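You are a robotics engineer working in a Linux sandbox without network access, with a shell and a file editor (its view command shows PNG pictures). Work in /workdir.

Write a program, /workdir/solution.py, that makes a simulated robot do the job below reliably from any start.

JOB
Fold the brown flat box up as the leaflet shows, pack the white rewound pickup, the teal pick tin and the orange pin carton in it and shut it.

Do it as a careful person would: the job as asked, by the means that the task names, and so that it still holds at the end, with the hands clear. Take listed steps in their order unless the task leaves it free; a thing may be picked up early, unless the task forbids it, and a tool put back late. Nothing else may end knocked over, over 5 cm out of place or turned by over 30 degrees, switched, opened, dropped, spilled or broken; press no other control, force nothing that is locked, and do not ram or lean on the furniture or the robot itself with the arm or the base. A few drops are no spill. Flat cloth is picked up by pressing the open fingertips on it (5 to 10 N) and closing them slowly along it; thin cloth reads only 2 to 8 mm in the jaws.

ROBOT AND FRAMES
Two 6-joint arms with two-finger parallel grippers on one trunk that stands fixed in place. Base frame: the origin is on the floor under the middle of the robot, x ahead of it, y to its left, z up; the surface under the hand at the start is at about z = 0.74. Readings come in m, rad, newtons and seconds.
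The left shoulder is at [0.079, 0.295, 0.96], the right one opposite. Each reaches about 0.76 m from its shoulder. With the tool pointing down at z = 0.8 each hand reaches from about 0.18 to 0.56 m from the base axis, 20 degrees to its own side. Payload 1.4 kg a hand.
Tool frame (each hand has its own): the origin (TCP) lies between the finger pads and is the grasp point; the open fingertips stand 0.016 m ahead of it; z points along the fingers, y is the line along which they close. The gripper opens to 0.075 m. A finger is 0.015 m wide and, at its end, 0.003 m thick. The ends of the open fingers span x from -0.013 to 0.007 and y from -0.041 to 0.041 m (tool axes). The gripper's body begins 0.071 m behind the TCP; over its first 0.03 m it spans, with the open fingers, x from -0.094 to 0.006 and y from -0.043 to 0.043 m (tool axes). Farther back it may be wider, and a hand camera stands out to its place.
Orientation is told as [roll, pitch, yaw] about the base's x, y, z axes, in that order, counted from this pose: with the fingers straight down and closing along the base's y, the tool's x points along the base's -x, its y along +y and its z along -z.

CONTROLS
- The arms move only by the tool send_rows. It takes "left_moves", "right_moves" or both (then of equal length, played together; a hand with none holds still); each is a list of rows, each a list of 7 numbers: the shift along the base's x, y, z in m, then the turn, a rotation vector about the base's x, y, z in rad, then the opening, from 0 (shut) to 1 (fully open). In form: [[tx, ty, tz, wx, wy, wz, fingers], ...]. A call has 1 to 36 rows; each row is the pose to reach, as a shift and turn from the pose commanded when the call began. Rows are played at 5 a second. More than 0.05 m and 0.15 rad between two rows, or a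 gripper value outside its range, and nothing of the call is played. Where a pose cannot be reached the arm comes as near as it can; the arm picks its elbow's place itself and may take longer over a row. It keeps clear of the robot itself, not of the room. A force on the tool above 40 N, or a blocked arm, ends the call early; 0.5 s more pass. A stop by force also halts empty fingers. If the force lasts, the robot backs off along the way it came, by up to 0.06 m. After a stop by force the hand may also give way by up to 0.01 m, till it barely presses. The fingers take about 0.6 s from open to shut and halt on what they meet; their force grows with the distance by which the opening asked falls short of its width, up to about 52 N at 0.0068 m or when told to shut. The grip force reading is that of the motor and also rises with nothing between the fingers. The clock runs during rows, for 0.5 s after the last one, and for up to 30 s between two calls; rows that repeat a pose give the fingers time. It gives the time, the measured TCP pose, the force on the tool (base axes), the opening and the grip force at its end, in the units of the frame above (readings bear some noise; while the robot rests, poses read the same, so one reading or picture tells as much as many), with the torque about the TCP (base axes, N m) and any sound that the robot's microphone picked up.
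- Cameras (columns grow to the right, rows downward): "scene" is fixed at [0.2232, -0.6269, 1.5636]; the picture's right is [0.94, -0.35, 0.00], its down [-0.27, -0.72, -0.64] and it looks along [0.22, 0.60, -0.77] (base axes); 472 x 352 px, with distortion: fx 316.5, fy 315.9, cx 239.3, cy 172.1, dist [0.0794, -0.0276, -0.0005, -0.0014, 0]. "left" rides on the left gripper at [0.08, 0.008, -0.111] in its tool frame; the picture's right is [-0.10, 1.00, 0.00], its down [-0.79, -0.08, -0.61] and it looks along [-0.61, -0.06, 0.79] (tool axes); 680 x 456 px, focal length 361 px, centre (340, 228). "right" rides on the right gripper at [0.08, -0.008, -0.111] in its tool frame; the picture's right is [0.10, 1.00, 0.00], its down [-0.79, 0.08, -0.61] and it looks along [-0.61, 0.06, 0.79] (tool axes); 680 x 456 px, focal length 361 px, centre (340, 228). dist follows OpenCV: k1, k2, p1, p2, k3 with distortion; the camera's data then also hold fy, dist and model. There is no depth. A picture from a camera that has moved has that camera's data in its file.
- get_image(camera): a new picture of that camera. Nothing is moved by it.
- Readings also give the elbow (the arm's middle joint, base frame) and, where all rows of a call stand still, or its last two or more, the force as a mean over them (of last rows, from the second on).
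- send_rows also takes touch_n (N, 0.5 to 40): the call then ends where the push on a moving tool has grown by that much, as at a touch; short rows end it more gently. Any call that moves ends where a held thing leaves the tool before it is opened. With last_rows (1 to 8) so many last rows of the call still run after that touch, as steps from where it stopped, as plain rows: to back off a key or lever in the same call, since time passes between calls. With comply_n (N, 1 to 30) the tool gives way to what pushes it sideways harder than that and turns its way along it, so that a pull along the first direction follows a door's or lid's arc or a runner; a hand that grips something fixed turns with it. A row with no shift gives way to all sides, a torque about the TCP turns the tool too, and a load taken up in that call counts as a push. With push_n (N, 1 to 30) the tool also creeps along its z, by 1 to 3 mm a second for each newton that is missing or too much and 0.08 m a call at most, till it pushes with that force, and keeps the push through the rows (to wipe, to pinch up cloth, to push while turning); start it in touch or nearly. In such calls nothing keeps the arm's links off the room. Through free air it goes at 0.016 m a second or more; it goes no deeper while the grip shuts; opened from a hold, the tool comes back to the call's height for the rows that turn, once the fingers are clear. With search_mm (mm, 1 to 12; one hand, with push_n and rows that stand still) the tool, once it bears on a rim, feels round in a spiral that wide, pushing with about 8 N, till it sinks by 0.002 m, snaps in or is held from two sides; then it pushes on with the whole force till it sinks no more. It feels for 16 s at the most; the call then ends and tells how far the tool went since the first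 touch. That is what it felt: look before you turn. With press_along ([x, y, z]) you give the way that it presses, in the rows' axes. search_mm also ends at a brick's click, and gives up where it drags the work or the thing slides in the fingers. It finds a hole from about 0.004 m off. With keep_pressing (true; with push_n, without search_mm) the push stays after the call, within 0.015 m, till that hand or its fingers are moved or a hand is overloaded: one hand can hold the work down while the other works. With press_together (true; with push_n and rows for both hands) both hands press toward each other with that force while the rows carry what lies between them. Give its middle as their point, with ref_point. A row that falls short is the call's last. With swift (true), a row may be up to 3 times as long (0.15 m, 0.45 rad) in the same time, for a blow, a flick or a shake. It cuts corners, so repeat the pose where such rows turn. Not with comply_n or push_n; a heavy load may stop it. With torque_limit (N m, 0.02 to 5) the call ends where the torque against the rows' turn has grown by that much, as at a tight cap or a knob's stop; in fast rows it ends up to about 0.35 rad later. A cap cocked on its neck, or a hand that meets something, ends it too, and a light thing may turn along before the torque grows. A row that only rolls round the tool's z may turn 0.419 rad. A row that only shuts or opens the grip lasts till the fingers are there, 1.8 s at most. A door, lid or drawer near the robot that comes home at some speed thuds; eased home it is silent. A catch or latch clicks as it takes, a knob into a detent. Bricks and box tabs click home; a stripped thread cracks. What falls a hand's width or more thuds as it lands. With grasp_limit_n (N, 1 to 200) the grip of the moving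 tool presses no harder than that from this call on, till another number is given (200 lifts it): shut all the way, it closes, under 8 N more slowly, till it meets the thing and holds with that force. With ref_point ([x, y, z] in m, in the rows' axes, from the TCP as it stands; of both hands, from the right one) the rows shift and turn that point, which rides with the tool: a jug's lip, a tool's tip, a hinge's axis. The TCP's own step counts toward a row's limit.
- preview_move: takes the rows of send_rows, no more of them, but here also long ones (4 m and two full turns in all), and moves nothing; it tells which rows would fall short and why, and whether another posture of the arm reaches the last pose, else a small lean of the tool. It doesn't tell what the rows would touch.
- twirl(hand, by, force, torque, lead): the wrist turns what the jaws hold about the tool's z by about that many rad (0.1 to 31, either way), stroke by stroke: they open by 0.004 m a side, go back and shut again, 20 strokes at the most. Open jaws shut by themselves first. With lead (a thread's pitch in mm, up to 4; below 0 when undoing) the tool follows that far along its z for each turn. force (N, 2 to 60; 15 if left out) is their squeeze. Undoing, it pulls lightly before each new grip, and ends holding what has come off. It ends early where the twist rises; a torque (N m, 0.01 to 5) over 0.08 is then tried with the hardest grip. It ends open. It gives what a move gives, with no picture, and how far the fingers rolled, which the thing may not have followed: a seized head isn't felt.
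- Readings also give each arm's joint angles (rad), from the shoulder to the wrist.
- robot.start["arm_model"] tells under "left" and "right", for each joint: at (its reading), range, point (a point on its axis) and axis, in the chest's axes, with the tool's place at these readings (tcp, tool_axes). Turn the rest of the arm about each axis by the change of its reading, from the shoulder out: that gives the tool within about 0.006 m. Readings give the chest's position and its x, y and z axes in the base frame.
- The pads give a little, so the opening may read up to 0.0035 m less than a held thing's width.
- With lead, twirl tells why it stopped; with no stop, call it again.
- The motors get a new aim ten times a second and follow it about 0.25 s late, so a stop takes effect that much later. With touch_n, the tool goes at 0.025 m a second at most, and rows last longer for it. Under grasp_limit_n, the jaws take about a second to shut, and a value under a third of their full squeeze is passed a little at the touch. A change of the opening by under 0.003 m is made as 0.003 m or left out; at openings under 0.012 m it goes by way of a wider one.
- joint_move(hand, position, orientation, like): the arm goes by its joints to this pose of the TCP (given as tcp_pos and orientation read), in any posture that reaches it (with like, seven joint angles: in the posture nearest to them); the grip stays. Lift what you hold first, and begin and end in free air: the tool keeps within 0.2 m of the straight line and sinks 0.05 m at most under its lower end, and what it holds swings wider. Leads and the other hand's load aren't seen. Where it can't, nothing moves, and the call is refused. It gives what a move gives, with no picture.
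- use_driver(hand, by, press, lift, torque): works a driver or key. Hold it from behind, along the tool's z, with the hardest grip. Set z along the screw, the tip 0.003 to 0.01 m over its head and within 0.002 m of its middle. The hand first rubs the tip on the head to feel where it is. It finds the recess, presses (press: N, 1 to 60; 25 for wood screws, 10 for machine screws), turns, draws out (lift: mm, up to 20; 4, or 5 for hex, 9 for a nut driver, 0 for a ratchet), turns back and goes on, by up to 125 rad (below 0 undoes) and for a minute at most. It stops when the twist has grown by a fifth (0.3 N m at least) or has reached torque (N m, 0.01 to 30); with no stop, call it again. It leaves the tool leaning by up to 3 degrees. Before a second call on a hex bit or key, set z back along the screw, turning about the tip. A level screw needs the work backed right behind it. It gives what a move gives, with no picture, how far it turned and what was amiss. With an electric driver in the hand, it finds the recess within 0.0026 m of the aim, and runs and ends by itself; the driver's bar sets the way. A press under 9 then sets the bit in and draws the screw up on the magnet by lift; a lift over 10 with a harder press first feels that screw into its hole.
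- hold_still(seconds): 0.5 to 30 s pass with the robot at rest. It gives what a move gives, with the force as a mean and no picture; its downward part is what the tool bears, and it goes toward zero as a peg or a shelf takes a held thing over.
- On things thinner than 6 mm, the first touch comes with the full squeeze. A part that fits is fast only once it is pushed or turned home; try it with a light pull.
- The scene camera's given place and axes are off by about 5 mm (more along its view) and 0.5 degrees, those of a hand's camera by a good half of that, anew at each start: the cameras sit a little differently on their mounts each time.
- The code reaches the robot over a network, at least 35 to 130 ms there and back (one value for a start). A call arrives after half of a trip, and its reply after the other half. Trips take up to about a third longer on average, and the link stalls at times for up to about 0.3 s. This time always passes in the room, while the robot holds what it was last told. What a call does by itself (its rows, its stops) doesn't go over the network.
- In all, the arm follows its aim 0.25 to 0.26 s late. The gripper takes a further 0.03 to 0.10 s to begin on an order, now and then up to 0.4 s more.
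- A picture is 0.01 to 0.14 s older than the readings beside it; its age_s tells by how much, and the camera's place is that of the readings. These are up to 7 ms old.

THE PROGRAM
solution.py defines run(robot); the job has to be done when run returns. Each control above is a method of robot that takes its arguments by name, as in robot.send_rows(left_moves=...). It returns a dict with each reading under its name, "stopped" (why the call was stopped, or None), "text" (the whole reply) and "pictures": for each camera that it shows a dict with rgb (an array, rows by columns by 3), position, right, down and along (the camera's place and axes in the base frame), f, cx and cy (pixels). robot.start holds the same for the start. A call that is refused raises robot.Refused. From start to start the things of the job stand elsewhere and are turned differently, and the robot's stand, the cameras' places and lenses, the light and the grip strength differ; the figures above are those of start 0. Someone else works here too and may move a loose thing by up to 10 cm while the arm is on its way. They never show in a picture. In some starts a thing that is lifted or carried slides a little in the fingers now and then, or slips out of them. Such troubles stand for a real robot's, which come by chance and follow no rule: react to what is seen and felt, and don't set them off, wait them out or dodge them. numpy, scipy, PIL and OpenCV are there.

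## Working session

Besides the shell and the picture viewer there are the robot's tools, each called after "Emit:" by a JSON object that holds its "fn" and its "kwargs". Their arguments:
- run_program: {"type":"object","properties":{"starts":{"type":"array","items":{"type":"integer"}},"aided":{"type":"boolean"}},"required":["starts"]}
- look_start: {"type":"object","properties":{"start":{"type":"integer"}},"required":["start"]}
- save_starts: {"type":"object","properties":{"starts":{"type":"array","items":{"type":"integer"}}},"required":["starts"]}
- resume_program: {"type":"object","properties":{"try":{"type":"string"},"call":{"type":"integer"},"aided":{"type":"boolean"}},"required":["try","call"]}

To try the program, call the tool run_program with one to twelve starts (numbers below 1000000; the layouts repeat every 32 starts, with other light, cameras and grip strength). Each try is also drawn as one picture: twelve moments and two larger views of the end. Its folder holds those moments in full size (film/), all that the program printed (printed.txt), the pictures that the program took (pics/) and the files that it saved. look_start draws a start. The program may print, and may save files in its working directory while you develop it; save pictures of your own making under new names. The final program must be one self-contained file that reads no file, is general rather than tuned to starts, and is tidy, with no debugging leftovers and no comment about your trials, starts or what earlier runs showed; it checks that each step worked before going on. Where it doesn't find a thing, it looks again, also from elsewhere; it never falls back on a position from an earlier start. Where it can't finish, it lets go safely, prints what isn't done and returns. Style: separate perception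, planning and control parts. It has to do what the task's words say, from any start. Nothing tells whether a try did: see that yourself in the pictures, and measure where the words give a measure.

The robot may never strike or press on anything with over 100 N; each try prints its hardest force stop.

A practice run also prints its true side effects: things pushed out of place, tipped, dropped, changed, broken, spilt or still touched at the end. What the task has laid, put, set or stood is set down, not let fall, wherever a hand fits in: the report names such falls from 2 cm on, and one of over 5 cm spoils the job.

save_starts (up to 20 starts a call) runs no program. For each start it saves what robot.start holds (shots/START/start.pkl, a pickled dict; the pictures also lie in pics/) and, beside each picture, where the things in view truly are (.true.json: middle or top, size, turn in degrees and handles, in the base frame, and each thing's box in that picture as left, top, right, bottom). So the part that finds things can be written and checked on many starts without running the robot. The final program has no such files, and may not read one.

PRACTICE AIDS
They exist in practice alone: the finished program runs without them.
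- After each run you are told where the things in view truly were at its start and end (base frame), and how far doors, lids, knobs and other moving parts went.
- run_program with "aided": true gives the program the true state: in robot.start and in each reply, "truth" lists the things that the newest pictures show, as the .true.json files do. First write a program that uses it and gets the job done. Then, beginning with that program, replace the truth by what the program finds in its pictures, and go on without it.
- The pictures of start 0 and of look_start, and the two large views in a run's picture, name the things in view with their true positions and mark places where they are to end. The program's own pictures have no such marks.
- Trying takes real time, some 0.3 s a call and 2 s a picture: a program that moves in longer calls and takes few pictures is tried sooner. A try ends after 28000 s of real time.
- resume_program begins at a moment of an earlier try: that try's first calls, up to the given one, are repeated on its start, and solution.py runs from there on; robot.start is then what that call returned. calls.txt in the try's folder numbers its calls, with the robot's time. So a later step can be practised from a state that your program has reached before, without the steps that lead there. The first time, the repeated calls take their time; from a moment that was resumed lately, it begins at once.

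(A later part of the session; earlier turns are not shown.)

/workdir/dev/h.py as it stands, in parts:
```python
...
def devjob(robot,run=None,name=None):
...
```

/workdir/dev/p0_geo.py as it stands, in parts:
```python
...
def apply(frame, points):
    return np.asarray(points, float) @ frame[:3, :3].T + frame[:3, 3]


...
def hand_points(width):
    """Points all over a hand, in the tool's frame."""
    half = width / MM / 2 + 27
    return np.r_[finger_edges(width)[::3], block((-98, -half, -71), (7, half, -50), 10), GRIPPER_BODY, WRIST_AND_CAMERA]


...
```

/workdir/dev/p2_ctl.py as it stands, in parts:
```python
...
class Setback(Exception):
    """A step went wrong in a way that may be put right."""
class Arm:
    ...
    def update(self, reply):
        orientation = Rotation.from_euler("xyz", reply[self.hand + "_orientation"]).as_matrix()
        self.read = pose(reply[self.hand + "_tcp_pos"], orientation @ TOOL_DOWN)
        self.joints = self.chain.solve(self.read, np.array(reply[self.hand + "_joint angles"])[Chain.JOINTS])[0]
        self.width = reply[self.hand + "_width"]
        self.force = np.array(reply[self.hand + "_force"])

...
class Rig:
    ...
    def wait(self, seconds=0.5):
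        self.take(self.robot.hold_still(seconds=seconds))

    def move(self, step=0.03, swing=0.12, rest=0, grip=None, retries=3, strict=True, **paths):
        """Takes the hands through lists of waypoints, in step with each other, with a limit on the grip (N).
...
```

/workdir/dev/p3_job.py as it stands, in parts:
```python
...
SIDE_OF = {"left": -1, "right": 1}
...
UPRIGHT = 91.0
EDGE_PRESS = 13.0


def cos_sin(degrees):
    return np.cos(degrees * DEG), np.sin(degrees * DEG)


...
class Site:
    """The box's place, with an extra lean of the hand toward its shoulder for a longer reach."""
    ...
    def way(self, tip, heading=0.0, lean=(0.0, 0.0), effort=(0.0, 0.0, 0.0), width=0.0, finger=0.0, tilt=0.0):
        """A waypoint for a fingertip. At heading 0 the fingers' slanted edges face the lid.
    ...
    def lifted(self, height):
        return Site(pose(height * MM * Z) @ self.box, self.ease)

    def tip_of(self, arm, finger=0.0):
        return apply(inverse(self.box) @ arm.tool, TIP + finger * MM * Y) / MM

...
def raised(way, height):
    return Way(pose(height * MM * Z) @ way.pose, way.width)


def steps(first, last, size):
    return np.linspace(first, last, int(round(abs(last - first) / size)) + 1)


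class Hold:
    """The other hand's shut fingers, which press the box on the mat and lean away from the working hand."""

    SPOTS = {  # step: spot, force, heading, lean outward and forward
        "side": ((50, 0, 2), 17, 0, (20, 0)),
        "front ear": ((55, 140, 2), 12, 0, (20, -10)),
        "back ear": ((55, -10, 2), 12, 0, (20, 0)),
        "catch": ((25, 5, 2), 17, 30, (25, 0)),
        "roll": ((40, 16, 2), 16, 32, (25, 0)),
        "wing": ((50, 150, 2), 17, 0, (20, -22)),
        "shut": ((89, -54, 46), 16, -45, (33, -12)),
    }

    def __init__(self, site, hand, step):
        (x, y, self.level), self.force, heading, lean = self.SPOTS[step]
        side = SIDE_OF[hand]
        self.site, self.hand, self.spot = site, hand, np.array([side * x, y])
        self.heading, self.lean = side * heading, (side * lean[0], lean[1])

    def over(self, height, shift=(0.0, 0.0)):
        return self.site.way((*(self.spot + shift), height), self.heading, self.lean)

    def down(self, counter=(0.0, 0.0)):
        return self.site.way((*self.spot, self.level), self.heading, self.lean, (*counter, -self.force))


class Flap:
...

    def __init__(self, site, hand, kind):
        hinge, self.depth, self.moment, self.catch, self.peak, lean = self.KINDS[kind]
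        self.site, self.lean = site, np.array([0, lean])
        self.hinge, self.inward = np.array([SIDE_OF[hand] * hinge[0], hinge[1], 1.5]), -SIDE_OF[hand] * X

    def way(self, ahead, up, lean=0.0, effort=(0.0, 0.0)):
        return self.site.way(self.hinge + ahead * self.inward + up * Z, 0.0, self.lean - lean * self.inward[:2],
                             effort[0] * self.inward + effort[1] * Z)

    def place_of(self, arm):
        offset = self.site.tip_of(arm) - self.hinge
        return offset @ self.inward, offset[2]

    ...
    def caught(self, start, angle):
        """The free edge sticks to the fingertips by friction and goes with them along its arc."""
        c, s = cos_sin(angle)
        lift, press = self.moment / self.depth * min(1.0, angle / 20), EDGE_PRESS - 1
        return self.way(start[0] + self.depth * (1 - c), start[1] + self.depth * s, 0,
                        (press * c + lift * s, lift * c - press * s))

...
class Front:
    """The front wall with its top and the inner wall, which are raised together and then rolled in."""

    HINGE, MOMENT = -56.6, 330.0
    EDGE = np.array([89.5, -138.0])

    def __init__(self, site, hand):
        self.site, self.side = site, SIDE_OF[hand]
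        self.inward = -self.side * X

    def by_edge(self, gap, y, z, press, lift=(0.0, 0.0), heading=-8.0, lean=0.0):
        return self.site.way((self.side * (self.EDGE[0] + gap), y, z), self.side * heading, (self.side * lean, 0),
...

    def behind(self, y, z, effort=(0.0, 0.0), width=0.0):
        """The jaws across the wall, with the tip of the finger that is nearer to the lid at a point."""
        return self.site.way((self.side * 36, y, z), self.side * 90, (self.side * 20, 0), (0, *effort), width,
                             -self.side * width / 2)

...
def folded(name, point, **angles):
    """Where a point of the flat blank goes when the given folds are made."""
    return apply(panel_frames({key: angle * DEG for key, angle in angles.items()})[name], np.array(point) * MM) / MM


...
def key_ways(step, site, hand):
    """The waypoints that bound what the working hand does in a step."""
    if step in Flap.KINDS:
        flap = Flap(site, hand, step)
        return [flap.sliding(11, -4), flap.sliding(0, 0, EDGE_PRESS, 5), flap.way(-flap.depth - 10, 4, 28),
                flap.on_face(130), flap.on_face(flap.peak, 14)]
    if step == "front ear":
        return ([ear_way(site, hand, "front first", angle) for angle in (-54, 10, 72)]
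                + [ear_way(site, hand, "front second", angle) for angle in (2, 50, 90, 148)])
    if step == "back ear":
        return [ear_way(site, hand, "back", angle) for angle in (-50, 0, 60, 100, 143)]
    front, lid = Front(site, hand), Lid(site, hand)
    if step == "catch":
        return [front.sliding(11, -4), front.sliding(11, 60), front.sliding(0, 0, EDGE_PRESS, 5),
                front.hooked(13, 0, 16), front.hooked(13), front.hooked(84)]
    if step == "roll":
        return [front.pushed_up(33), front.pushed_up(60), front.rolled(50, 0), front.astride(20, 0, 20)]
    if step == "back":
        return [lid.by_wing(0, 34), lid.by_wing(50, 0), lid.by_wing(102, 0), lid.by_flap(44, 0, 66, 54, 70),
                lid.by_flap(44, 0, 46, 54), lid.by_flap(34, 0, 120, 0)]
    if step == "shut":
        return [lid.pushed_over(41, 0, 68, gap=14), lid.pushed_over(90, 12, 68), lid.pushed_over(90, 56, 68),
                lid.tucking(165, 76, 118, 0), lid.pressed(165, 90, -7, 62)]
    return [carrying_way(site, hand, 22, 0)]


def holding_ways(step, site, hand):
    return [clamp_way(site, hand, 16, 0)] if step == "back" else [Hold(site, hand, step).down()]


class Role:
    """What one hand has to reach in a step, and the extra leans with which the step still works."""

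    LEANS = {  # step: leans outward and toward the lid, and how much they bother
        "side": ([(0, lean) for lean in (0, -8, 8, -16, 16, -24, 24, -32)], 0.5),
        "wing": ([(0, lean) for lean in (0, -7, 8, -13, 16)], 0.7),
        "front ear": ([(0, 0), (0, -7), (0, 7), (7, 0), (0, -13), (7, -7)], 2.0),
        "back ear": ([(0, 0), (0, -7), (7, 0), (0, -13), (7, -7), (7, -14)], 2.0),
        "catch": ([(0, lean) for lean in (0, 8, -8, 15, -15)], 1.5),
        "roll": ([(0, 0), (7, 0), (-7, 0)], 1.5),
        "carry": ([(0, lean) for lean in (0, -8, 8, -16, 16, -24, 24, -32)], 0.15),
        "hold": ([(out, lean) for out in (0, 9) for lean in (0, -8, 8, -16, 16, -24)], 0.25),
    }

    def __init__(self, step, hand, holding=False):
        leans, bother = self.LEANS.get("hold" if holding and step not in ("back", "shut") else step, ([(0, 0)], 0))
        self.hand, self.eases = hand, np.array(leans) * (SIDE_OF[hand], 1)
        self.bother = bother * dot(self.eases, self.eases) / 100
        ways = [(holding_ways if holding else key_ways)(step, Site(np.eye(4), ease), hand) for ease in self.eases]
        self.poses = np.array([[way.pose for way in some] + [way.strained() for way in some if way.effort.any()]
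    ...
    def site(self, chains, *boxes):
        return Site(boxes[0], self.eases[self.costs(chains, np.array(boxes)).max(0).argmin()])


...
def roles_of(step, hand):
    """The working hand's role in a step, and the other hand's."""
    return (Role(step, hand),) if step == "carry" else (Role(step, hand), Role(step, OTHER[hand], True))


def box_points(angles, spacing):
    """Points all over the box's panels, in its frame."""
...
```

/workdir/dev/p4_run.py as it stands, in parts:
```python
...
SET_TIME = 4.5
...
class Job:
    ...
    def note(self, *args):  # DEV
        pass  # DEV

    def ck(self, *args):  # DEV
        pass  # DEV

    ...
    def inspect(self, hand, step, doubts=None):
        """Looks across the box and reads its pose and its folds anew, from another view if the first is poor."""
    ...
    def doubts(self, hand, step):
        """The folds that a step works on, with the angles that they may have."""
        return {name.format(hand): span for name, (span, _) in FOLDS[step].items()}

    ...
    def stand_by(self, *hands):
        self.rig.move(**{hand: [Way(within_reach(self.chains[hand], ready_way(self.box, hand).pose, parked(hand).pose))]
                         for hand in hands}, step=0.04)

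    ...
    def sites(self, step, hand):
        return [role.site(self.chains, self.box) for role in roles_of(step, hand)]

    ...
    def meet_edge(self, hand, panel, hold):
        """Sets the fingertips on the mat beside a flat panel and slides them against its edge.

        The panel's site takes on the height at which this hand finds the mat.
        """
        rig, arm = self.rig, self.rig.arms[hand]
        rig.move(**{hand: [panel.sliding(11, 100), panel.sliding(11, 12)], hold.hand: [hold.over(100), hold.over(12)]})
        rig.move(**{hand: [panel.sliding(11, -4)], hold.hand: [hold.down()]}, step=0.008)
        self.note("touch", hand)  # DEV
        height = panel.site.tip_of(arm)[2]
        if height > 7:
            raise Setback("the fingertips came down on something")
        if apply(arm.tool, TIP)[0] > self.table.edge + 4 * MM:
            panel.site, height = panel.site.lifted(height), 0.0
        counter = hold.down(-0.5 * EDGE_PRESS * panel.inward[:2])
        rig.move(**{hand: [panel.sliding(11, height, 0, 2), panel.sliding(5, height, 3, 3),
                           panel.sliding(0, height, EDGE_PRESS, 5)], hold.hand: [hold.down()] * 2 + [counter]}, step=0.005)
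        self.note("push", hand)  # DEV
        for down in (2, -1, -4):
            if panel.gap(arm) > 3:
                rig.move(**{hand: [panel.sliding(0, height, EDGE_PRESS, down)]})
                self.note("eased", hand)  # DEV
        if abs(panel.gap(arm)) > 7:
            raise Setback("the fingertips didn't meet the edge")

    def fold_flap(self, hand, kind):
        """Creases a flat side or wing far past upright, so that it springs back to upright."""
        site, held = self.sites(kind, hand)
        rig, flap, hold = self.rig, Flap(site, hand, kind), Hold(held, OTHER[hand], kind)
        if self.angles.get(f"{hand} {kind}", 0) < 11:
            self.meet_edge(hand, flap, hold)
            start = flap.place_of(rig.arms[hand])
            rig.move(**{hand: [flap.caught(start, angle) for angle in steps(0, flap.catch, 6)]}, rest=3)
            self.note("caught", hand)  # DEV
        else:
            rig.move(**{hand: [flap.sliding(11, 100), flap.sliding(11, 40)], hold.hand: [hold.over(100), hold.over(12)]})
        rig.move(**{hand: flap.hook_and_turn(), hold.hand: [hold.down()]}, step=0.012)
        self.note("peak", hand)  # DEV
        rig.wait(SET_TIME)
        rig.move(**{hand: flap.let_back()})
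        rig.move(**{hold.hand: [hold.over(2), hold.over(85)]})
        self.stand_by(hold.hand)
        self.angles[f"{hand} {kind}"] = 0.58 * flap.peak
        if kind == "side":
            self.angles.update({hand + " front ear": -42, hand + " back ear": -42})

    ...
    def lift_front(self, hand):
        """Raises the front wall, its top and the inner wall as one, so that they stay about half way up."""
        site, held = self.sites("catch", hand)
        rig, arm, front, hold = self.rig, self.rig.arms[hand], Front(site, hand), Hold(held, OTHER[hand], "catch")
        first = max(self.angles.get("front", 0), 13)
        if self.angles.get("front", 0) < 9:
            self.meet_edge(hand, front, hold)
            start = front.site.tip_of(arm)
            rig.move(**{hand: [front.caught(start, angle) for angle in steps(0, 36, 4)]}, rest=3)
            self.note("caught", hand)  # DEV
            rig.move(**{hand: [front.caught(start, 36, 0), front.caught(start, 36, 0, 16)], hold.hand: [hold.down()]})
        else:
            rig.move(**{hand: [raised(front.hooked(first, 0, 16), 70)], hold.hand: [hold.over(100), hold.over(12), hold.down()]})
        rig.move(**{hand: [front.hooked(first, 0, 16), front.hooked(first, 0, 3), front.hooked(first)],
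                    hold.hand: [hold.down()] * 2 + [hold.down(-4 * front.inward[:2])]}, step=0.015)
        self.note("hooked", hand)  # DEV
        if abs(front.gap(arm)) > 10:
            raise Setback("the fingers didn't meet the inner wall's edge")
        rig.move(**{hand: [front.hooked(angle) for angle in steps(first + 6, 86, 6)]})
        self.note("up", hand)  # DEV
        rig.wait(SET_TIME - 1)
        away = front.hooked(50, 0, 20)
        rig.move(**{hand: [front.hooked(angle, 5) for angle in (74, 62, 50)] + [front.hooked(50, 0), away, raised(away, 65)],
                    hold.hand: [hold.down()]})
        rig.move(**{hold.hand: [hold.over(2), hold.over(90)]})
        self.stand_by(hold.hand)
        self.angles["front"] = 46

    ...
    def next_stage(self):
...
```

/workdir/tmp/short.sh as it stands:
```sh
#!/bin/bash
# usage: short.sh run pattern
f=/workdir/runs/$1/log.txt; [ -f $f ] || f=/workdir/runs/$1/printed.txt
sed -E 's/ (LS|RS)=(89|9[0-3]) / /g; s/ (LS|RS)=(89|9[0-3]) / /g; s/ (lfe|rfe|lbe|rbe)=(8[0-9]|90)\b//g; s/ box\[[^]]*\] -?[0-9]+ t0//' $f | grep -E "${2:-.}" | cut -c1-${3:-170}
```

Emit:
{"fn": "resume_program", "kwargs": {"try": "059_start23", "call": 112, "aided": true}}

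```text
start 23: the program ran to its end; ended at 402 s after 29 calls; force stops 0; side effects: none; picture: runs/064_start23/film.png
truly, at the start (base frame, m): brown flat box middle [0.388, -0.02, 0.741], turned -92.0 degrees; white rewound pickup middle [0.276, 0.185, 0.749], turned 19.0 degrees; brown flat box inside top [0.39, -0.02, 0.743], turned -92.0 degrees; teal pick tin middle [0.32, -0.238, 0.748], turned 25.0 degrees; orange pin carton middle [0.537, -0.254, 0.748], turned -43.0 degrees; brown flat box left front ear middle [0.311, 0.1, 0.741], turned to -0.0 degrees (shut 90.0, open 0.0); brown flat box inner wall middle [0.261, -0.016, 0.741], turned to -0.0 degrees (shut 90.0, open 0.0); brown flat box wall top middle [0.285, -0.017, 0.741], turned to -0.0 degrees (shut 90.0, open 0.0); brown flat box front wall middle [0.31, -0.018, 0.741], turned to -0.0 degrees (shut 90.0, open 0.0); brown flat box left side middle [0.392, 0.098, 0.741], turned to 0.0 degrees (shut 90.0, open 0.0); brown flat box right front ear middle [0.304, -0.136, 0.741], turned to -0.0 degrees (shut 90.0, open 0.0); brown flat box right side middle [0.384, -0.138, 0.741], turned to 0.0 degrees (shut 90.0, open 0.0); brown flat box left back ear middle [0.469, 0.095, 0.741], turned to 0.0 degrees (shut 90.0, open 0.0); brown flat box back wall middle [0.466, -0.023, 0.741], turned to -0.0 degrees (shut 90.0, open 0.0); brown flat box right back ear middle [0.462, -0.14, 0.741], turned to 0.0 degrees (shut 90.0, open 0.0); small valve middle [0.358, -0.379, 0.778], turned -90.0 degrees
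truly, at the end (base frame, m): brown flat box middle [0.389, -0.021, 0.741], turned -90.0 degrees; white rewound pickup middle [0.276, 0.185, 0.749], turned 19.0 degrees; brown flat box inside top [0.391, -0.021, 0.743], turned -90.0 degrees; teal pick tin middle [0.32, -0.238, 0.748], turned 25.0 degrees; orange pin carton middle [0.537, -0.254, 0.748], turned -43.0 degrees; brown flat box inner wall middle [0.285, -0.021, 0.794], turned to 1.4 degrees (shut 90.0, open 0.0); brown flat box right side middle [0.388, -0.117, 0.763], turned to 92.0 degrees (shut 90.0, open 0.0); brown flat box left front ear middle [0.335, 0.048, 0.763], turned to 87.4 degrees (shut 90.0, open 0.0); brown flat box wall top middle [0.301, -0.021, 0.776], turned to 1.4 degrees (shut 90.0, open 0.0); brown flat box left side middle [0.389, 0.075, 0.763], turned to 90.7 degrees (shut 90.0, open 0.0); brown flat box right front ear middle [0.335, -0.09, 0.762], turned to 88.4 degrees (shut 90.0, open 0.0); brown flat box front wall middle [0.318, -0.021, 0.757], turned to 47.0 degrees (shut 90.0, open 0.0); brown flat box right back ear middle [0.443, -0.093, 0.762], turned to 87.2 degrees (shut 90.0, open 0.0); brown flat box left back ear middle [0.446, 0.05, 0.763], turned to 82.9 degrees (shut 90.0, open 0.0); small valve middle [0.42, -0.379, 0.778], turned -90.0 degrees; small valve middle [0.482, -0.379, 0.778], turned -90.0 degrees
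truly, parts that move: brown flat box left front ear turns from 90 (shut) to 0 (open) degrees: -0 at the start, -0 to 89.4 on the way, 87.4 at the end; brown flat box inner wall turns from 90 (shut) to 0 (open) degrees: -0 at the start, -0 to 3.7 on the way, 1.4 at the end; brown flat box wall top turns from 90 (shut) to 0 (open) degrees: -0 at the start, -0 to 5.4 on the way, 1.4 at the end; brown flat box front wall turns from 90 (shut) to 0 (open) degrees: -0 at the start, -0 to 87.2 on the way, 47 at the end; brown flat box left side turns from 90 (shut) to 0 (open) degrees: 0 at the start, 0 to 92 on the way, 90.7 at the end; brown flat box right front ear turns from 90 (shut) to 0 (open) degrees: -0 at the start, -0 to 89.5 on the way, 88.4 at the end; brown flat box right side turns from 90 (shut) to 0 (open) degrees: 0 at the start, 0 to 92.1 on the way, 92 at the end; brown flat box left back ear turns from 90 (shut) to 0 (open) degrees: 0 at the start, 0 to 82.9 on the way, 82.9 at the end
  end [47.0, 1.4, 1.4] -90.0 tip [-70.5 -23.  163.7] card [-110.8   60.7] F [-2.8 -1.8 -0.6] H [-0.3  2.3 -0.7]
```

```bash
cd /workdir; cat runs/064_start23/log.txt | cut -c1-200
```

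```text
16 7 4
  touch [0.1, -0.0, 1.2] -91.0 tip [-101.8 -138.7    2.1] card [-138.     2.9] F [-2.5  3.2 18.5] H [ 3.4  2.2 30.7]
  push [0.1, -0.0, 1.1] -91.0 tip [ -88.  -136.2    3.5] card [-138.     2.9] F [-3.6  1.7  4.1] H [ 7.1  2.9 30.6]
  arc 12 [0.0, 1.3, 1.1] -91.0 tip [ -67.7 -130.5   25.9] card [-138.     3.6] F [ 0.5 -1.2 -1.6] H [ 7.5  1.4 30.1]
  [120] fit catch l n176 s0.95 d[0.6, -1.4, 1.3] -0.2 
  end [0.0, 1.3, 1.1] -91.0 tip [-70.8 -22.4 163.2] card [-138.     1.5] F [2.4 2.7 0.5] H [ 0.2  1.7 -0.2]
16 7 6
  touch [0.0, 1.3, 1.1] -91.0 tip [-102.1 -138.4    1.9] card [-138.     3.4] F [-2.6  1.8 15.7] H [ 3.1  1.5 29.5]
  push [0.0, 1.2, 1.1] -91.0 tip [ -99.9 -137.6    2.4] card [-138.     3.3] F [-5.9  5.9 12.2] H [ 8.2  1.7 28.8]
  arc 12 [9.4, 3.4, 2.5] -91.0 tip [ -87.7 -133.8   20.3] card [-136.1   18.7] F [-5.4 -0.9 -2. ] H [ 7.1  0.6 31. ]
  [128] fit catch l n168 s0.97 d[0.3, -0.5, 1.4] 0.0 
  end [-0.0, 0.8, 1.1] -91.0 tip [-70.4 -23.4 163.1] card [-138.     1.1] F [ 1.4  2.6 -0.1] H [ 0.3  2.1 -1.4]
16 7 4
  touch [0.1, 0.8, 1.1] -91.0 tip [-101.8 -138.2    2.2] card [-138.     3.4] F [-5.2  2.2 17.3] H [ 3.6  1.6 29.3]
  push [0.0, 0.8, 0.9] -91.0 tip [ -88.5 -135.5    3.1] card [-138.     3.2] F [-7.4 -1.6  7.5] H [ 8.3  1.4 29.5]
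  arc 12 [11.9, 3.9, 2.5] -90.0 tip [ -87.9 -133.5   21.7] card [-135.2   22.8] F [-3.8  3.8 -6.5] H [ 7.5  0.7 29.3]
  arc 36 [38.3, 5.4, 3.7] -90.0 tip [ -87.7 -117.2   52.3] card [-116.7   56.8] F [-7.9 -3.5 -2.1] H [ 8.2  2.  29.4]
  arc 54 [60.7, 5.4, 3.7] -90.0 tip [-88.  -95.   69.6] card [-91.3  75.5] F [-10.4  -6.   -1.7] H [ 7.3 -0.  30.2]
  arc 78 [87.1, 5.3, 3.7] -90.0 tip [-87.7 -61.6  80.9] card [-55.1  83.3] F [-8.7 -6.4 -4. ] H [ 6.3  0.9 29.6]
  held [87.2, 5.3, 3.7] -90.0 tip [-87.6 -61.4  81. ] card [-55.   83.3] F [-8.2 -3.4 -3.6] H [ 7.6  2.6 29.4]
  back [47.7, 2.1, 2.1] -90.0 tip [ -87.2 -115.1   62.1] card [-109.4   64. ] F [-4.4  1.9  0.9] H [ 7.4  1.2 29.3]
  [141] fit catch l n119 s0.66 d[0.2, -0.3, 0.7] 0.3 
  end [47.0, 1.4, 1.4] -90.0 tip [-70.5 -23.  163.7] card [-110.8   60.7] F [-2.8 -1.8 -0.6] H [-0.3  2.3 -0.7]
```

```bash
cd /workdir; python - <<'E'
import re
p='dev/p3_job.py'; s=open(p).read()
a=s.index('    HINGE, MOMENT = -56.6, 330.0'); b=s.index('    def behind(self')
s=s[:a]+'''    HINGE, MOMENT, RADIUS = -56.6, 330.0, 81.0
    PRESS, JAWS, BITE = 7.0, 72.0, 7.0

    def __init__(self, site, hand):
        self.site, self.side = site, SIDE_OF[hand]
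        self.inward = -self.side * X

    def by_edge(self, gap, y, z, effort, cant):
        """The pad of the outer finger faces the inner wall's side edge. The cant keeps the other finger off the card."""
        return self.site.way((self.side * (91.7 + gap - 0.33 * effort[0]), y, z), -self.side * (4 + cant[1]),
                             (self.side * cant[0], 0), np.array(effort) * (-self.side, 1, 1), self.JAWS,
                             -self.side * self.JAWS / 2)

    def tip(self, arm):
        return self.site.tip_of(arm, -self.side * self.JAWS / 2)

    def gap(self, arm):
        """How far that pad is short of where it would be if it pressed on the edge."""
        return self.side * self.tip(arm)[0] - 88.5

    def sliding(self, gap, up, press=0.0, down=0.0):
        return self.by_edge(gap, self.HINGE - self.RADIUS, up, (press, 0, -down), (11, 0))

    def hooked(self, angle, press=PRESS, away=0.0):
        """The raised edge sticks to the pad, well above the fingertip, and goes with it along its arc."""
        c, s = cos_sin(angle)
        lift = 0.8 * self.MOMENT / self.RADIUS * np.interp(angle, [5, 20], [0, 1]) * (press > 0)
        return self.by_edge(away, self.HINGE - self.RADIUS * c - self.BITE * s, self.RADIUS * s - self.BITE * c + 1,
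                            (press, lift * s, lift * c), (18 * c, 18 * s))

'''+s[b:]
s=s.replace('''    def __init__(self, site, hand, kind):
        hinge, self.depth''','''    PRESS = 13.0

    def __init__(self, site, hand, kind):
        hinge, self.depth''').replace('''    }

    PRESS = 13.0
''','''    }
    PRESS = 13.0
''')
s=s.replace('''    def place_of(self, arm):
        offset = self.site.tip_of(arm) - self.hinge''','''    def tip(self, arm):
        return self.site.tip_of(arm)

    def place_of(self, arm):
        offset = self.tip(arm) - self.hinge''')
s=s.replace('min(1.0, angle / 20), EDGE_PRESS - 1','min(1.0, angle / 20), self.PRESS - 1')
s=s.replace('EDGE_PRESS = 13.0\n','').replace('flap.sliding(0, 0, EDGE_PRESS, 5)','flap.sliding(0, 0, flap.PRESS, 5)')
s=s.replace('''front.sliding(0, 0, EDGE_PRESS, 5),
                front.hooked(13, 0, 16), front.hooked(13), front.hooked(84)]''','''front.sliding(0, 0, front.PRESS, 3),
                front.hooked(5, 0, 12), front.hooked(5), front.hooked(45), front.hooked(84)]''')
open(p,'w').write(s)
p='dev/p4_run.py'; s=open(p).read()
a=s.index('        height = panel.site.tip_of(arm)[2]'); b=s.index('    def fold_flap')
s=s[:a]+'''        height, press = panel.tip(arm)[2], panel.PRESS
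        if height > 7:
            raise Setback("the fingertips came down on something")
        if apply(panel.site.box, panel.tip(arm) * MM)[0] > self.table.edge + 4 * MM:
            panel.site, height = panel.site.lifted(height), 0.0
        counter = hold.down(-0.5 * press * panel.inward[:2])
        rig.move(**{hand: [panel.sliding(11, height, 0, 0.15 * press), panel.sliding(5, height, 3, 0.23 * press),
                           panel.sliding(0, height, press, 0.38 * press)], hold.hand: [hold.down()] * 2 + [counter]}, step=0.005)
        self.note("push", hand)  # DEV
        for down in (0.15 * press, -1, -4):
            if panel.gap(arm) > 3:
                rig.move(**{hand: [panel.sliding(0, height, press, down)]})
                self.note("eased", hand)  # DEV
        if abs(panel.gap(arm)) > 7:
            raise Setback("the fingertips didn't meet the edge")

'''+s[b:]
a=s.index('        first = max(self.angles.get("front", 0), 13)'); b=s.index('        rig.move(**{hold.hand: [hold.over(2), hold.over(90)]})')
s=s[:a]+'''        first = self.angles.get("front", 0)
        if first < 7:
            self.meet_edge(hand, front, hold)
            height, first = front.tip(arm)[2] + 8, 5
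            rig.move(**{hand: [front.sliding(0, height, front.PRESS - 2)]}, step=0.004, rest=1)
            self.note("bitten", hand)  # DEV
            rig.move(**{hand: [front.sliding(0, height), front.sliding(6, height)]})
        else:
            rig.move(**{hand: [raised(front.hooked(first, 0, 12), 80), front.hooked(first, 0, 12)],
                        hold.hand: [hold.over(100), hold.over(12), hold.down()]})
        rig.move(**{hand: [front.hooked(first, 0, 6), front.hooked(first, 0, 2), front.hooked(first)],
                    hold.hand: [hold.down()] * 2 + [hold.down(-0.5 * front.PRESS * front.inward[:2])]}, step=0.008)
        self.note("hooked", hand)  # DEV
        if abs(front.gap(arm)) > 8:
            raise Setback("the finger didn't meet the inner wall's edge")
        rig.move(**{hand: [front.hooked(angle) for angle in steps(first + 6, 80, 6)]})
        self.note("up", hand)  # DEV
        rig.wait(SET_TIME - 1)
        away = front.hooked(48, 0, 14)
        rig.move(**{hand: [front.hooked(angle, 5) for angle in (68, 56, 44)] + [front.hooked(48, 0), away, raised(away, 70)],
                    hold.hand: [hold.down()]})
'''+s[b:]
open(p,'w').write(s)
E
grep -n EDGE_PRESS dev/*.py
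cat > tmp/clr.py <<'E'
import sys; sys.path.insert(0,'/workdir/dev')
from p3_job import *
np.set_printoptions(precision=1,suppress=True,linewidth=200)
for step in ('catch',):
    r,hr=roles_of(step,'left')
    for e in r.eases:
        row=[]
        for he in hr.eases:
            hw=holding_ways(step,Site(np.eye(4),he),'right')[0]; T=cKDTree(apply(hw.pose,hand_points(0)))
            row.append(min(T.query(apply(w.pose,hand_points(w.width)))[0].min() for w in key_ways(step,Site(np.eye(4),e),'left'))/MM)
        print(e,np.array(row))
    print(hr.eases.tolist())
ang={'left side':92,'right side':92,'left front ear':88,'right front ear':88,'left back ear':84,'right back ear':84}
T=cKDTree(box_points(ang,3)[lambda_ok] if 0 else box_points(ang,3)[box_points(ang,3)[:,2]>.005])
for e in r.eases:
    f=Front(Site(np.eye(4),e),'left')
    print(e,np.array([T.query(apply(w.pose,hand_points(w.width)))[0].min()/MM for w in [f.sliding(11,0),f.sliding(0,0,7)]+[f.hooked(a) for a in (5,20,40,60,80)]]))
E
OMP_NUM_THREADS=1 python tmp/clr.py
cat > solution.py <<'E'
import sys; sys.path.insert(0,'/workdir/dev')
from h import *
@main
def run(robot):
    j=devjob(robot,'059_start23','catch6_0')
    j.angles.update({'left side':92,'right side':92})
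    j.lift_front('left'); j.inspect('left','catch',j.doubts('left','catch')); j.stages.pop(0); j.ck('s5')
    while j.stages: j.next_stage()
    j.stand_by(*HANDS)
    print('DONE')
E
```

```text
[0 0] [22.8 15.4 32.   9.5 41.9  5.5 37.  30.5 44.8 24.4 54.6 19.3]
[0 8] [13.1  7.7 19.5  3.8 29.7  2.4 27.9 23.  32.1 18.8 40.1 13.2]
[ 0 -8] [33.5 24.9 45.3 16.8 54.6  9.2 49.8 41.3 58.9 34.1 67.7 27. ]
[ 0 15] [ 8.4  3.8 10.6  2.7 18.2  2.7 24.2 20.  28.2 15.7 31.7  9.9]
[  0 -15] [44.1 35.6 50.9 25.7 58.  17.3 58.1 51.3 64.8 42.5 71.8 34.2]
[[0, 0], [0, -8], [0, 8], [0, -16], [0, 16], [0, -24], [9, 0], [9, -8], [9, 8], [9, -16], [9, 16], [9, -24]]
[0 0] [23.6 20.  22.7 39.4 50.5 49.1 39.8]
[0 8] [ 8.9  7.3  9.7 28.3 43.7 46.7 39.2]
[ 0 -8] [35.8 31.4 34.7 50.  56.2 50.6 40.5]
[ 0 15] [ 1.6  3.8  4.3 14.4 37.2 43.4 38.8]
[  0 -15] [47.1 42.5 45.4 58.6 60.3 51.2 41. ]
```

```bash
cd /workdir; sed -i 's/"catch": ((25, 5, 2), 17, 30, (25, 0))/"catch": ((30, 2, 2), 17, 30, (28, 0))/; s/for lean in (0, 8, -8, 15, -15)\], 1.5)/for lean in (0, 7, -8, -15)], 1.5)/' dev/p3_job.py
cat >> tmp/clr.py <<'E'
for st in ('catch','roll'):
  print(st,np.array([T.query(apply(holding_ways(st,Site(np.eye(4),he),'right')[0].pose,hand_points(0)))[0].min()/MM for he in hr.eases]))
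E
OMP_NUM_THREADS=1 python tmp/clr.py
```

```text
[0 0] [30.8 24.3 38.6 17.4 48.9 11.8 44.9 38.6 51.3 33.3 60.3 27.5]
[0 7] [21.9 16.  28.1 11.2 36.9  6.  37.5 33.3 42.2 28.5 48.  23.3]
[ 0 -8] [42.1 33.5 52.  25.7 61.6 18.9 56.9 49.2 65.5 41.8 74.  35.6]
[  0 -15] [51.7 42.6 58.4 33.5 65.4 24.8 65.9 59.1 72.6 50.5 79.3 42.8]
[[0, 0], [0, -8], [0, 8], [0, -16], [0, 16], [0, -24], [9, 0], [9, -8], [9, 8], [9, -16], [9, 16], [9, -24]]
[0 0] [23.6 20.  22.7 39.4 50.5 49.1 39.8]
[0 7] [10.8  9.1 11.3 30.1 44.7 47.  39.3]
[ 0 -8] [35.8 31.4 34.7 50.  56.2 50.6 40.5]
[  0 -15] [47.1 42.5 45.4 58.6 60.3 51.2 41. ]
catch [11.4 11.4  9.4 11.2  2.9 11.   3.2  3.7  1.6  3.1  1.4  2. ]
roll [7.1 7.6 4.1 7.3 2.6 5.9 1.4 2.6 1.5 2.4 1.1 2.6]
```

```bash
cd /workdir; sed -i 's/for out in (0, 9) for lean in (0, -8, 8, -16, 16, -24)/for out in (0, 5) for lean in (0, -8, 8, -16, 14, -24)/' dev/p3_job.py
```

```text
(no output)
```

Emit:
{"fn": "resume_program", "kwargs": {"try": "059_start23", "call": 112, "aided": true}}

```text
start 23: the program ran to its end; ended at 610 s after 130 calls; force stops 1, the hardest at 40 N; side effects: none; picture: runs/065_start23/film.png
truly, at the start (base frame, m): brown flat box middle [0.388, -0.02, 0.741], turned -92.0 degrees; white rewound pickup middle [0.276, 0.185, 0.749], turned 19.0 degrees; brown flat box inside top [0.39, -0.02, 0.743], turned -92.0 degrees; teal pick tin middle [0.32, -0.238, 0.748], turned 25.0 degrees; orange pin carton middle [0.537, -0.254, 0.748], turned -43.0 degrees; brown flat box left front ear middle [0.311, 0.1, 0.741], turned to -0.0 degrees (shut 90.0, open 0.0); brown flat box inner wall middle [0.261, -0.016, 0.741], turned to -0.0 degrees (shut 90.0, open 0.0); brown flat box wall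 top middle [0.285, -0.017, 0.741], turned to -0.0 degrees (shut 90.0, open 0.0); brown flat box front wall middle [0.31, -0.018, 0.741], turned to -0.0 degrees (shut 90.0, open 0.0); brown flat box left side middle [0.392, 0.098, 0.741], turned to 0.0 degrees (shut 90.0, open 0.0); brown flat box right front ear middle [0.304, -0.136, 0.741], turned to -0.0 degrees (shut 90.0, open 0.0); brown flat box right side middle [0.384, -0.138, 0.741], turned to 0.0 degrees (shut 90.0, open 0.0); brown flat box left back ear middle [0.469, 0.095, 0.741], turned to 0.0 degrees (shut 90.0, open 0.0); brown flat box back wall middle [0.466, -0.023, 0.741], turned to -0.0 degrees (shut 90.0, open 0.0); brown flat box right back ear middle [0.462, -0.14, 0.741], turned to 0.0 degrees (shut 90.0, open 0.0); small valve middle [0.358, -0.379, 0.778], turned -90.0 degrees
truly, at the end (base frame, m): brown flat box middle [0.384, -0.01, 0.742], turned -91.0 degrees; white rewound pickup middle [0.276, 0.185, 0.749], turned 19.0 degrees; brown flat box inside top [0.385, -0.011, 0.743], turned -91.0 degrees; teal pick tin middle [0.32, -0.238, 0.748], turned 25.0 degrees; orange pin carton middle [0.537, -0.254, 0.748], turned -43.0 degrees; brown flat box right side middle [0.382, -0.106, 0.763], turned to 91.9 degrees (shut 90.0, open 0.0); brown flat box left front ear middle [0.322, 0.061, 0.763], turned to 69.4 degrees (shut 90.0, open 0.0); brown flat box left side middle [0.385, 0.086, 0.763], turned to 90.5 degrees (shut 90.0, open 0.0); brown flat box right front ear middle [0.328, -0.079, 0.762], turned to 87.1 degrees (shut 90.0, open 0.0); brown flat box right back ear middle [0.437, -0.083, 0.763], turned to 86.6 degrees (shut 90.0, open 0.0); brown flat box front wall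 middle [0.305, -0.009, 0.742], turned to 0.4 degrees (shut 90.0, open 0.0); brown flat box wall top middle [0.281, -0.009, 0.742], turned to 0.2 degrees (shut 90.0, open 0.0); brown flat box left back ear middle [0.441, 0.061, 0.763], turned to 82.3 degrees (shut 90.0, open 0.0); brown flat box inner wall middle [0.256, -0.009, 0.742], turned to -0.1 degrees (shut 90.0, open 0.0); small valve middle [0.42, -0.379, 0.778], turned -90.0 degrees; small valve middle [0.482, -0.379, 0.778], turned -90.0 degrees
truly, parts that move: brown flat box left front ear turns from 90 (shut) to 0 (open) degrees: -0 at the start, -0 to 95.1 on the way, 69.4 at the end; brown flat box inner wall turns from 90 (shut) to 0 (open) degrees: -0 at the start, -0.7 to 1.2 on the way, -0.1 at the end; brown flat box wall top turns from 90 (shut) to 0 (open) degrees: -0 at the start, -0.6 to 1.1 on the way, 0.2 at the end; brown flat box front wall turns from 90 (shut) to 0 (open) degrees: -0 at the start, -0.1 to 4.8 on the way, 0.4 at the end; brown flat box left side turns from 90 (shut) to 0 (open) degrees: 0 at the start, 0 to 92.2 on the way, 90.5 at the end; brown flat box right front ear turns from 90 (shut) to 0 (open) degrees: -0 at the start, -0 to 87.9 on the way, 87.1 at the end; brown flat box right side turns from 90 (shut) to 0 (open) degrees: 0 at the start, 0 to 92.1 on the way, 91.9 at the end; brown flat box left back ear turns from 90 (shut) to 0 (open) degrees: 0 at the start, 0 to 82.9 on the way, 82.3 at the end
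GIVEUP the step 'roll' fails
```

```bash
cd /workdir; tmp/short.sh 065_start23 . 200
```

```text
[114] 341s touch: IW=1 |l tip[-68.5, -135.2, 8.3] P[4.4, -2.0, -12.3] w71
[115] 343s push: IW=1 |l tip[-52.1, -133.2, 9.9] P[7.9, -0.6, -7.1] w72
[116] 344s bitten: FW=5 top=1 IW=1 |l tip[-52.9, -132.9, 16.9] P[5.1, -0.1, -2.1] w72
[118] 347s hooked: top=1 IW=1 |l tip[-53.3, -132.3, 15.5] P[9.7, -0.9, -6.4] w72
[119] 351s up: top=1 IW=1 |l tip[-29.7, -46.9, 86.7] P[0.2, 0.2, -1.0] w72
  [125] fit catch l n179 s0.95 d[0.5, -1.4, 1.4] -0.1 FW?=-0/0 LS=83/92
  [128] fit roll l n176 s0.98 d[0.2, -0.2, 1.3] 0.0 
roll left 0
roll: stopped in row 10 (left hand): the force on the tool passed its limit at 40 N (the readings are from after the stop); the commanded pose is now the measured one
[129] 376s setback: top=-1 IW=-1 |l tip[-35.7, -151.3, 8.2] P[0.0, 0.0, 0.0] w0 |r tip[42.6, 14.1, 36.5] P[0.0, 0.0, 0.0] w0 STOP stopped in row 10 (left hand): the force on the tool passed its limit 
  [137] fit roll l n139 s0.76 d[-0.7, 1.0, 0.9] 0.2 FW?=32/0 top?=6/-1 IW?=2/-1 LS=83/92
roll left 1
[139] 401s rolled: FW=1 |l tip[-42.6, -44.6, 33.1] P[-0.9, -0.6, 2.0] w47
[141] 405s r130: FW=1 |l tip[-42.8, -45.3, 17.7] P[-0.1, -0.1, 0.6] w37
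[143] 408s squeeze: FW=1 box[390, -20, 744] -91 t1 |l tip[-37.0, -53.1, 16.4] P[-1.5, -0.9, 4.8] w2
[144] 410s latch 22: FW=1 |l tip[-44.9, -59.4, 4.3] P[-1.0, -0.4, -10.8] w2
[145] 412s latch 15: FW=1 |l tip[-45.2, -58.6, 4.4] P[-0.9, -0.3, -11.4] w2
[146] 413s latch 10: FW=1 |l tip[-44.1, -57.9, 2.6] P[-2.6, -1.6, -6.0] w3
[147] 416s squeeze: lfe=92 box[389, -18, 744] -91 t1 |l tip[-36.6, -52.6, 16.8] P[-1.0, -0.8, 3.6] w2
[148] 418s latch 22: lfe=91 FW=1 |l tip[-45.3, -59.6, 5.4] P[-0.6, -0.2, -12.3] w2
[149] 419s latch 15: lfe=91 FW=1 |l tip[-45.2, -59.4, 5.3] P[-1.0, -0.6, -11.3] w2
[150] 421s latch 10: lfe=91 FW=1 |l tip[-44.4, -58.4, 3.3] P[-2.1, -1.1, -7.9] w3
[151] 423s squeeze: lfe=95 box[386, -15, 744] -90 t1 |l tip[-36.2, -52.4, 16.8] P[-1.0, -0.7, 3.4] w1
[152] 426s latch 22: lfe=95 FW=1 |l tip[-45.4, -59.7, 4.8] P[-0.6, -0.3, -12.0] w2
[153] 427s latch 15: lfe=95 FW=1 |l tip[-44.8, -59.4, 4.7] P[-1.1, -0.6, -10.8] w2
[154] 428s latch 10: lfe=95 FW=1 |l tip[-44.0, -58.3, 2.7] P[-2.3, -1.3, -7.0] w2
[155] 431s squeeze: FW=1 |l tip[-36.1, -51.7, 17.2] P[-1.1, -0.6, 3.0] w0
[156] 433s latch 22: lfe=76 FW=1 |l tip[-47.7, -62.6, 3.0] P[-1.0, -0.5, -8.9] w0
[157] 435s latch 15: lfe=76 FW=1 |l tip[-47.7, -62.6, 3.0] P[-1.0, -0.5, -8.9] w0
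[158] 436s latch 10: lfe=76 FW=1 |l tip[-47.7, -62.6, 3.0] P[-1.0, -0.5, -8.9] w0
[159] 439s squeeze: lfe=70 |l tip[-37.1, -52.8, 16.9] P[-0.8, -0.6, 3.2] w0
[160] 441s latch 22: lfe=70 |l tip[-48.6, -61.8, 3.0] P[-0.8, -0.3, -9.6] w0
[161] 442s latch 15: lfe=70 |l tip[-48.6, -61.8, 3.0] P[-0.8, -0.3, -9.6] w0
[162] 444s latch 10: lfe=70 |l tip[-48.6, -61.8, 3.0] P[-0.8, -0.3, -9.6] w0
[163] 446s squeeze: lfe=69 |l tip[-36.1, -52.9, 17.5] P[-0.5, -0.4, 1.9] w0
[164] 449s latch 22: lfe=70 |l tip[-48.8, -63.0, 2.3] P[-1.4, -0.5, -7.7] w0
[165] 450s latch 15: lfe=70 |l tip[-48.8, -63.0, 2.3] P[-1.4, -0.5, -7.7] w0
[166] 452s latch 10: lfe=70 |l tip[-48.8, -63.0, 2.3] P[-1.4, -0.5, -7.7] w0
[167] 455s front: lfe=70 |l tip[-37.7, -53.7, 97.0] P[-1.7, -0.8, 5.2] w34
  [170] fit roll l n179 s0.94 d[-8.9, -8.0, 1.0] -1.1 FW?=-5/0 top?=-7/0 IW?=22/0 LS=82/91/70
roll: not as it should be: front, top, inner
  [173] fit roll l n141 s0.76 d[-0.5, 1.8, 1.0] 0.3 FW?=28/0 top?=3/0 IW?=13/0 LS=82/91/70
roll left 2
[175] 476s rolled: lfe=69 |l tip[-42.5, -44.2, 33.7] P[-1.2, -0.8, 2.4] w47
[177] 480s r130: lfe=68 |l tip[-42.3, -45.7, 18.6] P[0.1, -0.1, 0.1] w37
[179] 483s squeeze: lfe=69 |l tip[-35.8, -52.6, 16.9] P[-1.0, -0.3, 2.9] w0
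[180] 486s latch 22: lfe=61 |l tip[-47.5, -61.9, 3.1] P[-0.5, -0.3, -10.1] w0
[181] 487s latch 15: lfe=61 |l tip[-47.5, -61.9, 3.1] P[-0.5, -0.3, -10.1] w0
[182] 488s latch 10: lfe=61 |l tip[-47.5, -61.9, 3.1] P[-0.5, -0.3, -10.1] w0
[183] 491s squeeze: lfe=69 |l tip[-36.4, -52.2, 16.9] P[-0.5, -0.4, 2.2] w0
[184] 493s latch 22: lfe=60 |l tip[-47.4, -63.1, 2.5] P[-1.2, -0.5, -8.0] w0
[185] 495s latch 15: lfe=60 |l tip[-47.4, -63.1, 2.5] P[-1.2, -0.5, -8.0] w0
[186] 496s latch 10: lfe=60 |l tip[-47.4, -63.1, 2.5] P[-1.2, -0.5, -8.0] w0
[187] 499s squeeze: lfe=69 |l tip[-36.1, -52.6, 16.5] P[-0.9, -0.5, 3.1] w0
[188] 501s latch 22: lfe=58 |l tip[-48.1, -62.5, 3.2] P[-0.8, -0.5, -9.1] w0
[189] 502s latch 15: lfe=58 |l tip[-48.1, -62.5, 3.2] P[-0.8, -0.5, -9.1] w0
[190] 504s latch 10: lfe=58 |l tip[-48.1, -62.5, 3.2] P[-0.8, -0.5, -9.1] w0
[191] 506s squeeze: lfe=69 |l tip[-36.0, -53.5, 16.0] P[-1.0, -0.7, 3.9] w0
[192] 509s latch 22: lfe=58 |l tip[-47.0, -62.5, 2.9] P[-1.3, -0.6, -8.2] w0
[193] 510s latch 15: lfe=58 |l tip[-47.0, -62.5, 2.9] P[-1.3, -0.6, -8.2] w0
[194] 512s latch 10: lfe=58 |l tip[-47.0, -62.5, 2.9] P[-1.3, -0.6, -8.2] w0
[195] 514s squeeze: lfe=69 |l tip[-35.8, -52.8, 16.7] P[-0.9, -0.6, 3.2] w0
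[196] 516s latch 22: lfe=59 |l tip[-47.5, -62.1, 3.2] P[-1.3, -0.5, -8.5] w0
[197] 518s latch 15: lfe=59 |l tip[-47.5, -62.1, 3.2] P[-1.3, -0.5, -8.5] w0
[198] 519s latch 10: lfe=59 |l tip[-47.5, -62.1, 3.2] P[-1.3, -0.5, -8.5] w0
[199] 522s squeeze: lfe=69 |l tip[-36.5, -53.6, 16.4] P[-1.5, -0.9, 4.7] w0
[200] 524s latch 22: lfe=58 |l tip[-47.5, -63.3, 3.1] P[-1.5, -0.6, -7.6] w0
[201] 526s latch 15: lfe=58 |l tip[-47.5, -63.3, 3.1] P[-1.5, -0.6, -7.6] w0
[202] 527s latch 10: lfe=58 |l tip[-47.5, -63.3, 3.1] P[-1.5, -0.6, -7.6] w0
[203] 530s front: lfe=69 |l tip[-37.0, -52.3, 97.9] P[-0.6, -0.5, 2.7] w34
  [206] fit roll l n175 s0.92 d[0.3, -0.3, 1.1] -0.0 FW?=-6/0 top?=-7/0 IW?=25/0 LS=82/91/69
roll: not as it should be: front, top, inner
  [209] fit roll l n136 s0.74 d[-0.1, 0.1, 1.2] 0.0 FW?=28/0 top?=2/0 IW?=16/0 LS=82/91/69
roll left 3
[211] 553s rolled: lfe=69 |l tip[-41.4, -44.0, 33.9] P[-0.4, -0.6, 0.9] w47
[213] 556s r130: lfe=68 |l tip[-41.8, -45.4, 20.3] P[0.6, 0.4, -2.7] w37
[215] 560s squeeze: lfe=69 |l tip[-35.7, -52.8, 17.2] P[-1.4, -0.6, 3.8] w0
[216] 562s latch 22: lfe=57 |l tip[-48.3, -63.2, 3.2] P[-0.7, -0.2, -9.2] w0
[217] 563s latch 15: lfe=57 |l tip[-48.3, -63.2, 3.2] P[-0.7, -0.3, -9.2] w0
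[218] 565s latch 10: lfe=57 |l tip[-48.3, -63.2, 3.2] P[-0.7, -0.3, -9.2] w0
[219] 568s squeeze: lfe=69 |l tip[-35.8, -52.8, 18.2] P[-0.4, -0.3, 1.3] w0
[220] 570s latch 22: lfe=59 |l tip[-48.2, -63.6, 3.0] P[-1.4, -0.7, -7.2] w0
[221] 571s latch 15: lfe=59 |l tip[-48.2, -63.6, 3.0] P[-1.4, -0.7, -7.2] w0
[222] 572s latch 10: lfe=59 |l tip[-48.2, -63.6, 3.1] P[-1.4, -0.7, -7.3] w0
[223] 575s squeeze: lfe=69 |l tip[-35.9, -52.9, 17.0] P[-1.4, -0.7, 3.9] w0
[224] 577s latch 22: lfe=62 |l tip[-47.5, -61.9, 3.2] P[-1.3, -0.7, -7.9] w0
[225] 579s latch 15: lfe=62 |l tip[-47.5, -61.9, 3.2] P[-1.3, -0.7, -7.9] w0
[226] 580s latch 10: lfe=62 |l tip[-47.5, -61.8, 3.2] P[-1.3, -0.7, -7.9] w0
[227] 583s squeeze: lfe=69 |l tip[-36.7, -53.1, 17.8] P[-1.1, -0.5, 2.7] w0
[228] 585s latch 22: lfe=61 |l tip[-47.9, -62.5, 3.1] P[-1.1, -0.4, -8.4] w0
[229] 586s latch 15: lfe=61 |l tip[-47.9, -62.5, 3.2] P[-1.1, -0.4, -8.6] w0
[230] 588s latch 10: lfe=61 |l tip[-47.9, -62.5, 3.2] P[-1.1, -0.4, -8.4] w0
[231] 590s squeeze: lfe=69 |l tip[-36.9, -52.7, 16.8] P[-1.0, -0.7, 3.7] w0
[232] 593s latch 22: lfe=59 |l tip[-48.3, -63.2, 3.0] P[-1.0, -0.3, -8.5] w0
[233] 594s latch 15: lfe=59 |l tip[-48.3, -63.2, 3.1] P[-1.0, -0.3, -8.7] w0
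[234] 596s latch 10: lfe=59 |l tip[-48.3, -63.2, 3.1] P[-1.0, -0.3, -8.7] w0
[235] 598s squeeze: lfe=69 |l tip[-36.3, -54.1, 17.3] P[-1.4, -0.6, 4.0] w0
[236] 600s latch 22: lfe=59 |l tip[-49.2, -61.9, 3.3] P[-0.9, -0.3, -9.0] w0
[237] 602s latch 15: lfe=59 |l tip[-49.2, -61.9, 3.3] P[-0.9, -0.3, -9.0] w0
[238] 603s latch 10: lfe=59 |l tip[-49.1, -61.9, 3.3] P[-0.9, -0.3, -9.1] w0
[239] 606s front: lfe=69 |l tip[-36.7, -52.5, 99.0] P[-0.8, 0.1, 1.6] w34
  [242] fit roll l n178 s0.95 d[-0.8, -0.4, 1.1] 0.4 FW?=-4/0 top?=10/0 IW?=-4/0 LS=83/90/69
roll: not as it should be: front, top, inner
GIVEUP the step 'roll' fails
```

```bash
cd /workdir; cat > solution.py <<'E'
import sys; sys.path.insert(0,'/workdir/dev')
from h import *
from p3_job import *
@main
def run(robot):
    j=devjob(robot,'059_start23','catch6_0'); rig=j.rig; hand='left'; arm=rig.arms[hand]
    j.angles.update({'left side':92,'right side':92})
    for lift in (8,13):
        site,held=j.sites('catch',hand); hold=Hold(held,'right','catch'); front=Front(site,hand)
        def pr(tag):
            f=robot.truth; a=[f[k]['now'] for k in ('front wall','wall top','inner wall')]
            hgt=folded('inner',(0,-138,1.5),front=a[0],top=a[1],inner=a[2])
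            print(' ',tag,a,f['']['yaw'],'tip',front.tip(arm),'card',hgt[1:]-(0,1.5),'F',arm.force@j.box[:3,:3])
        j.meet_edge(hand,front,hold); pr('met')
        h=front.tip(arm)[2]+lift
        rig.move(left=[front.sliding(0,h,5)],step=.004); pr('lifted')
        rig.move(left=[front.sliding(0,h)]); pr('unloaded')
        rig.move(left=[front.sliding(8,h)]); pr('away')
        rig.move(left=[front.sliding(8,2)]); pr('low')
        rig.move(left=[front.sliding(0,2,7)]); pr('in')
        rig.move(left=[front.sliding(0,2),front.sliding(10,2),front.sliding(10,60)],right=[hold.down(),hold.over(2),hold.over(70)]); pr('off')
E
```

```text
(no output)
```

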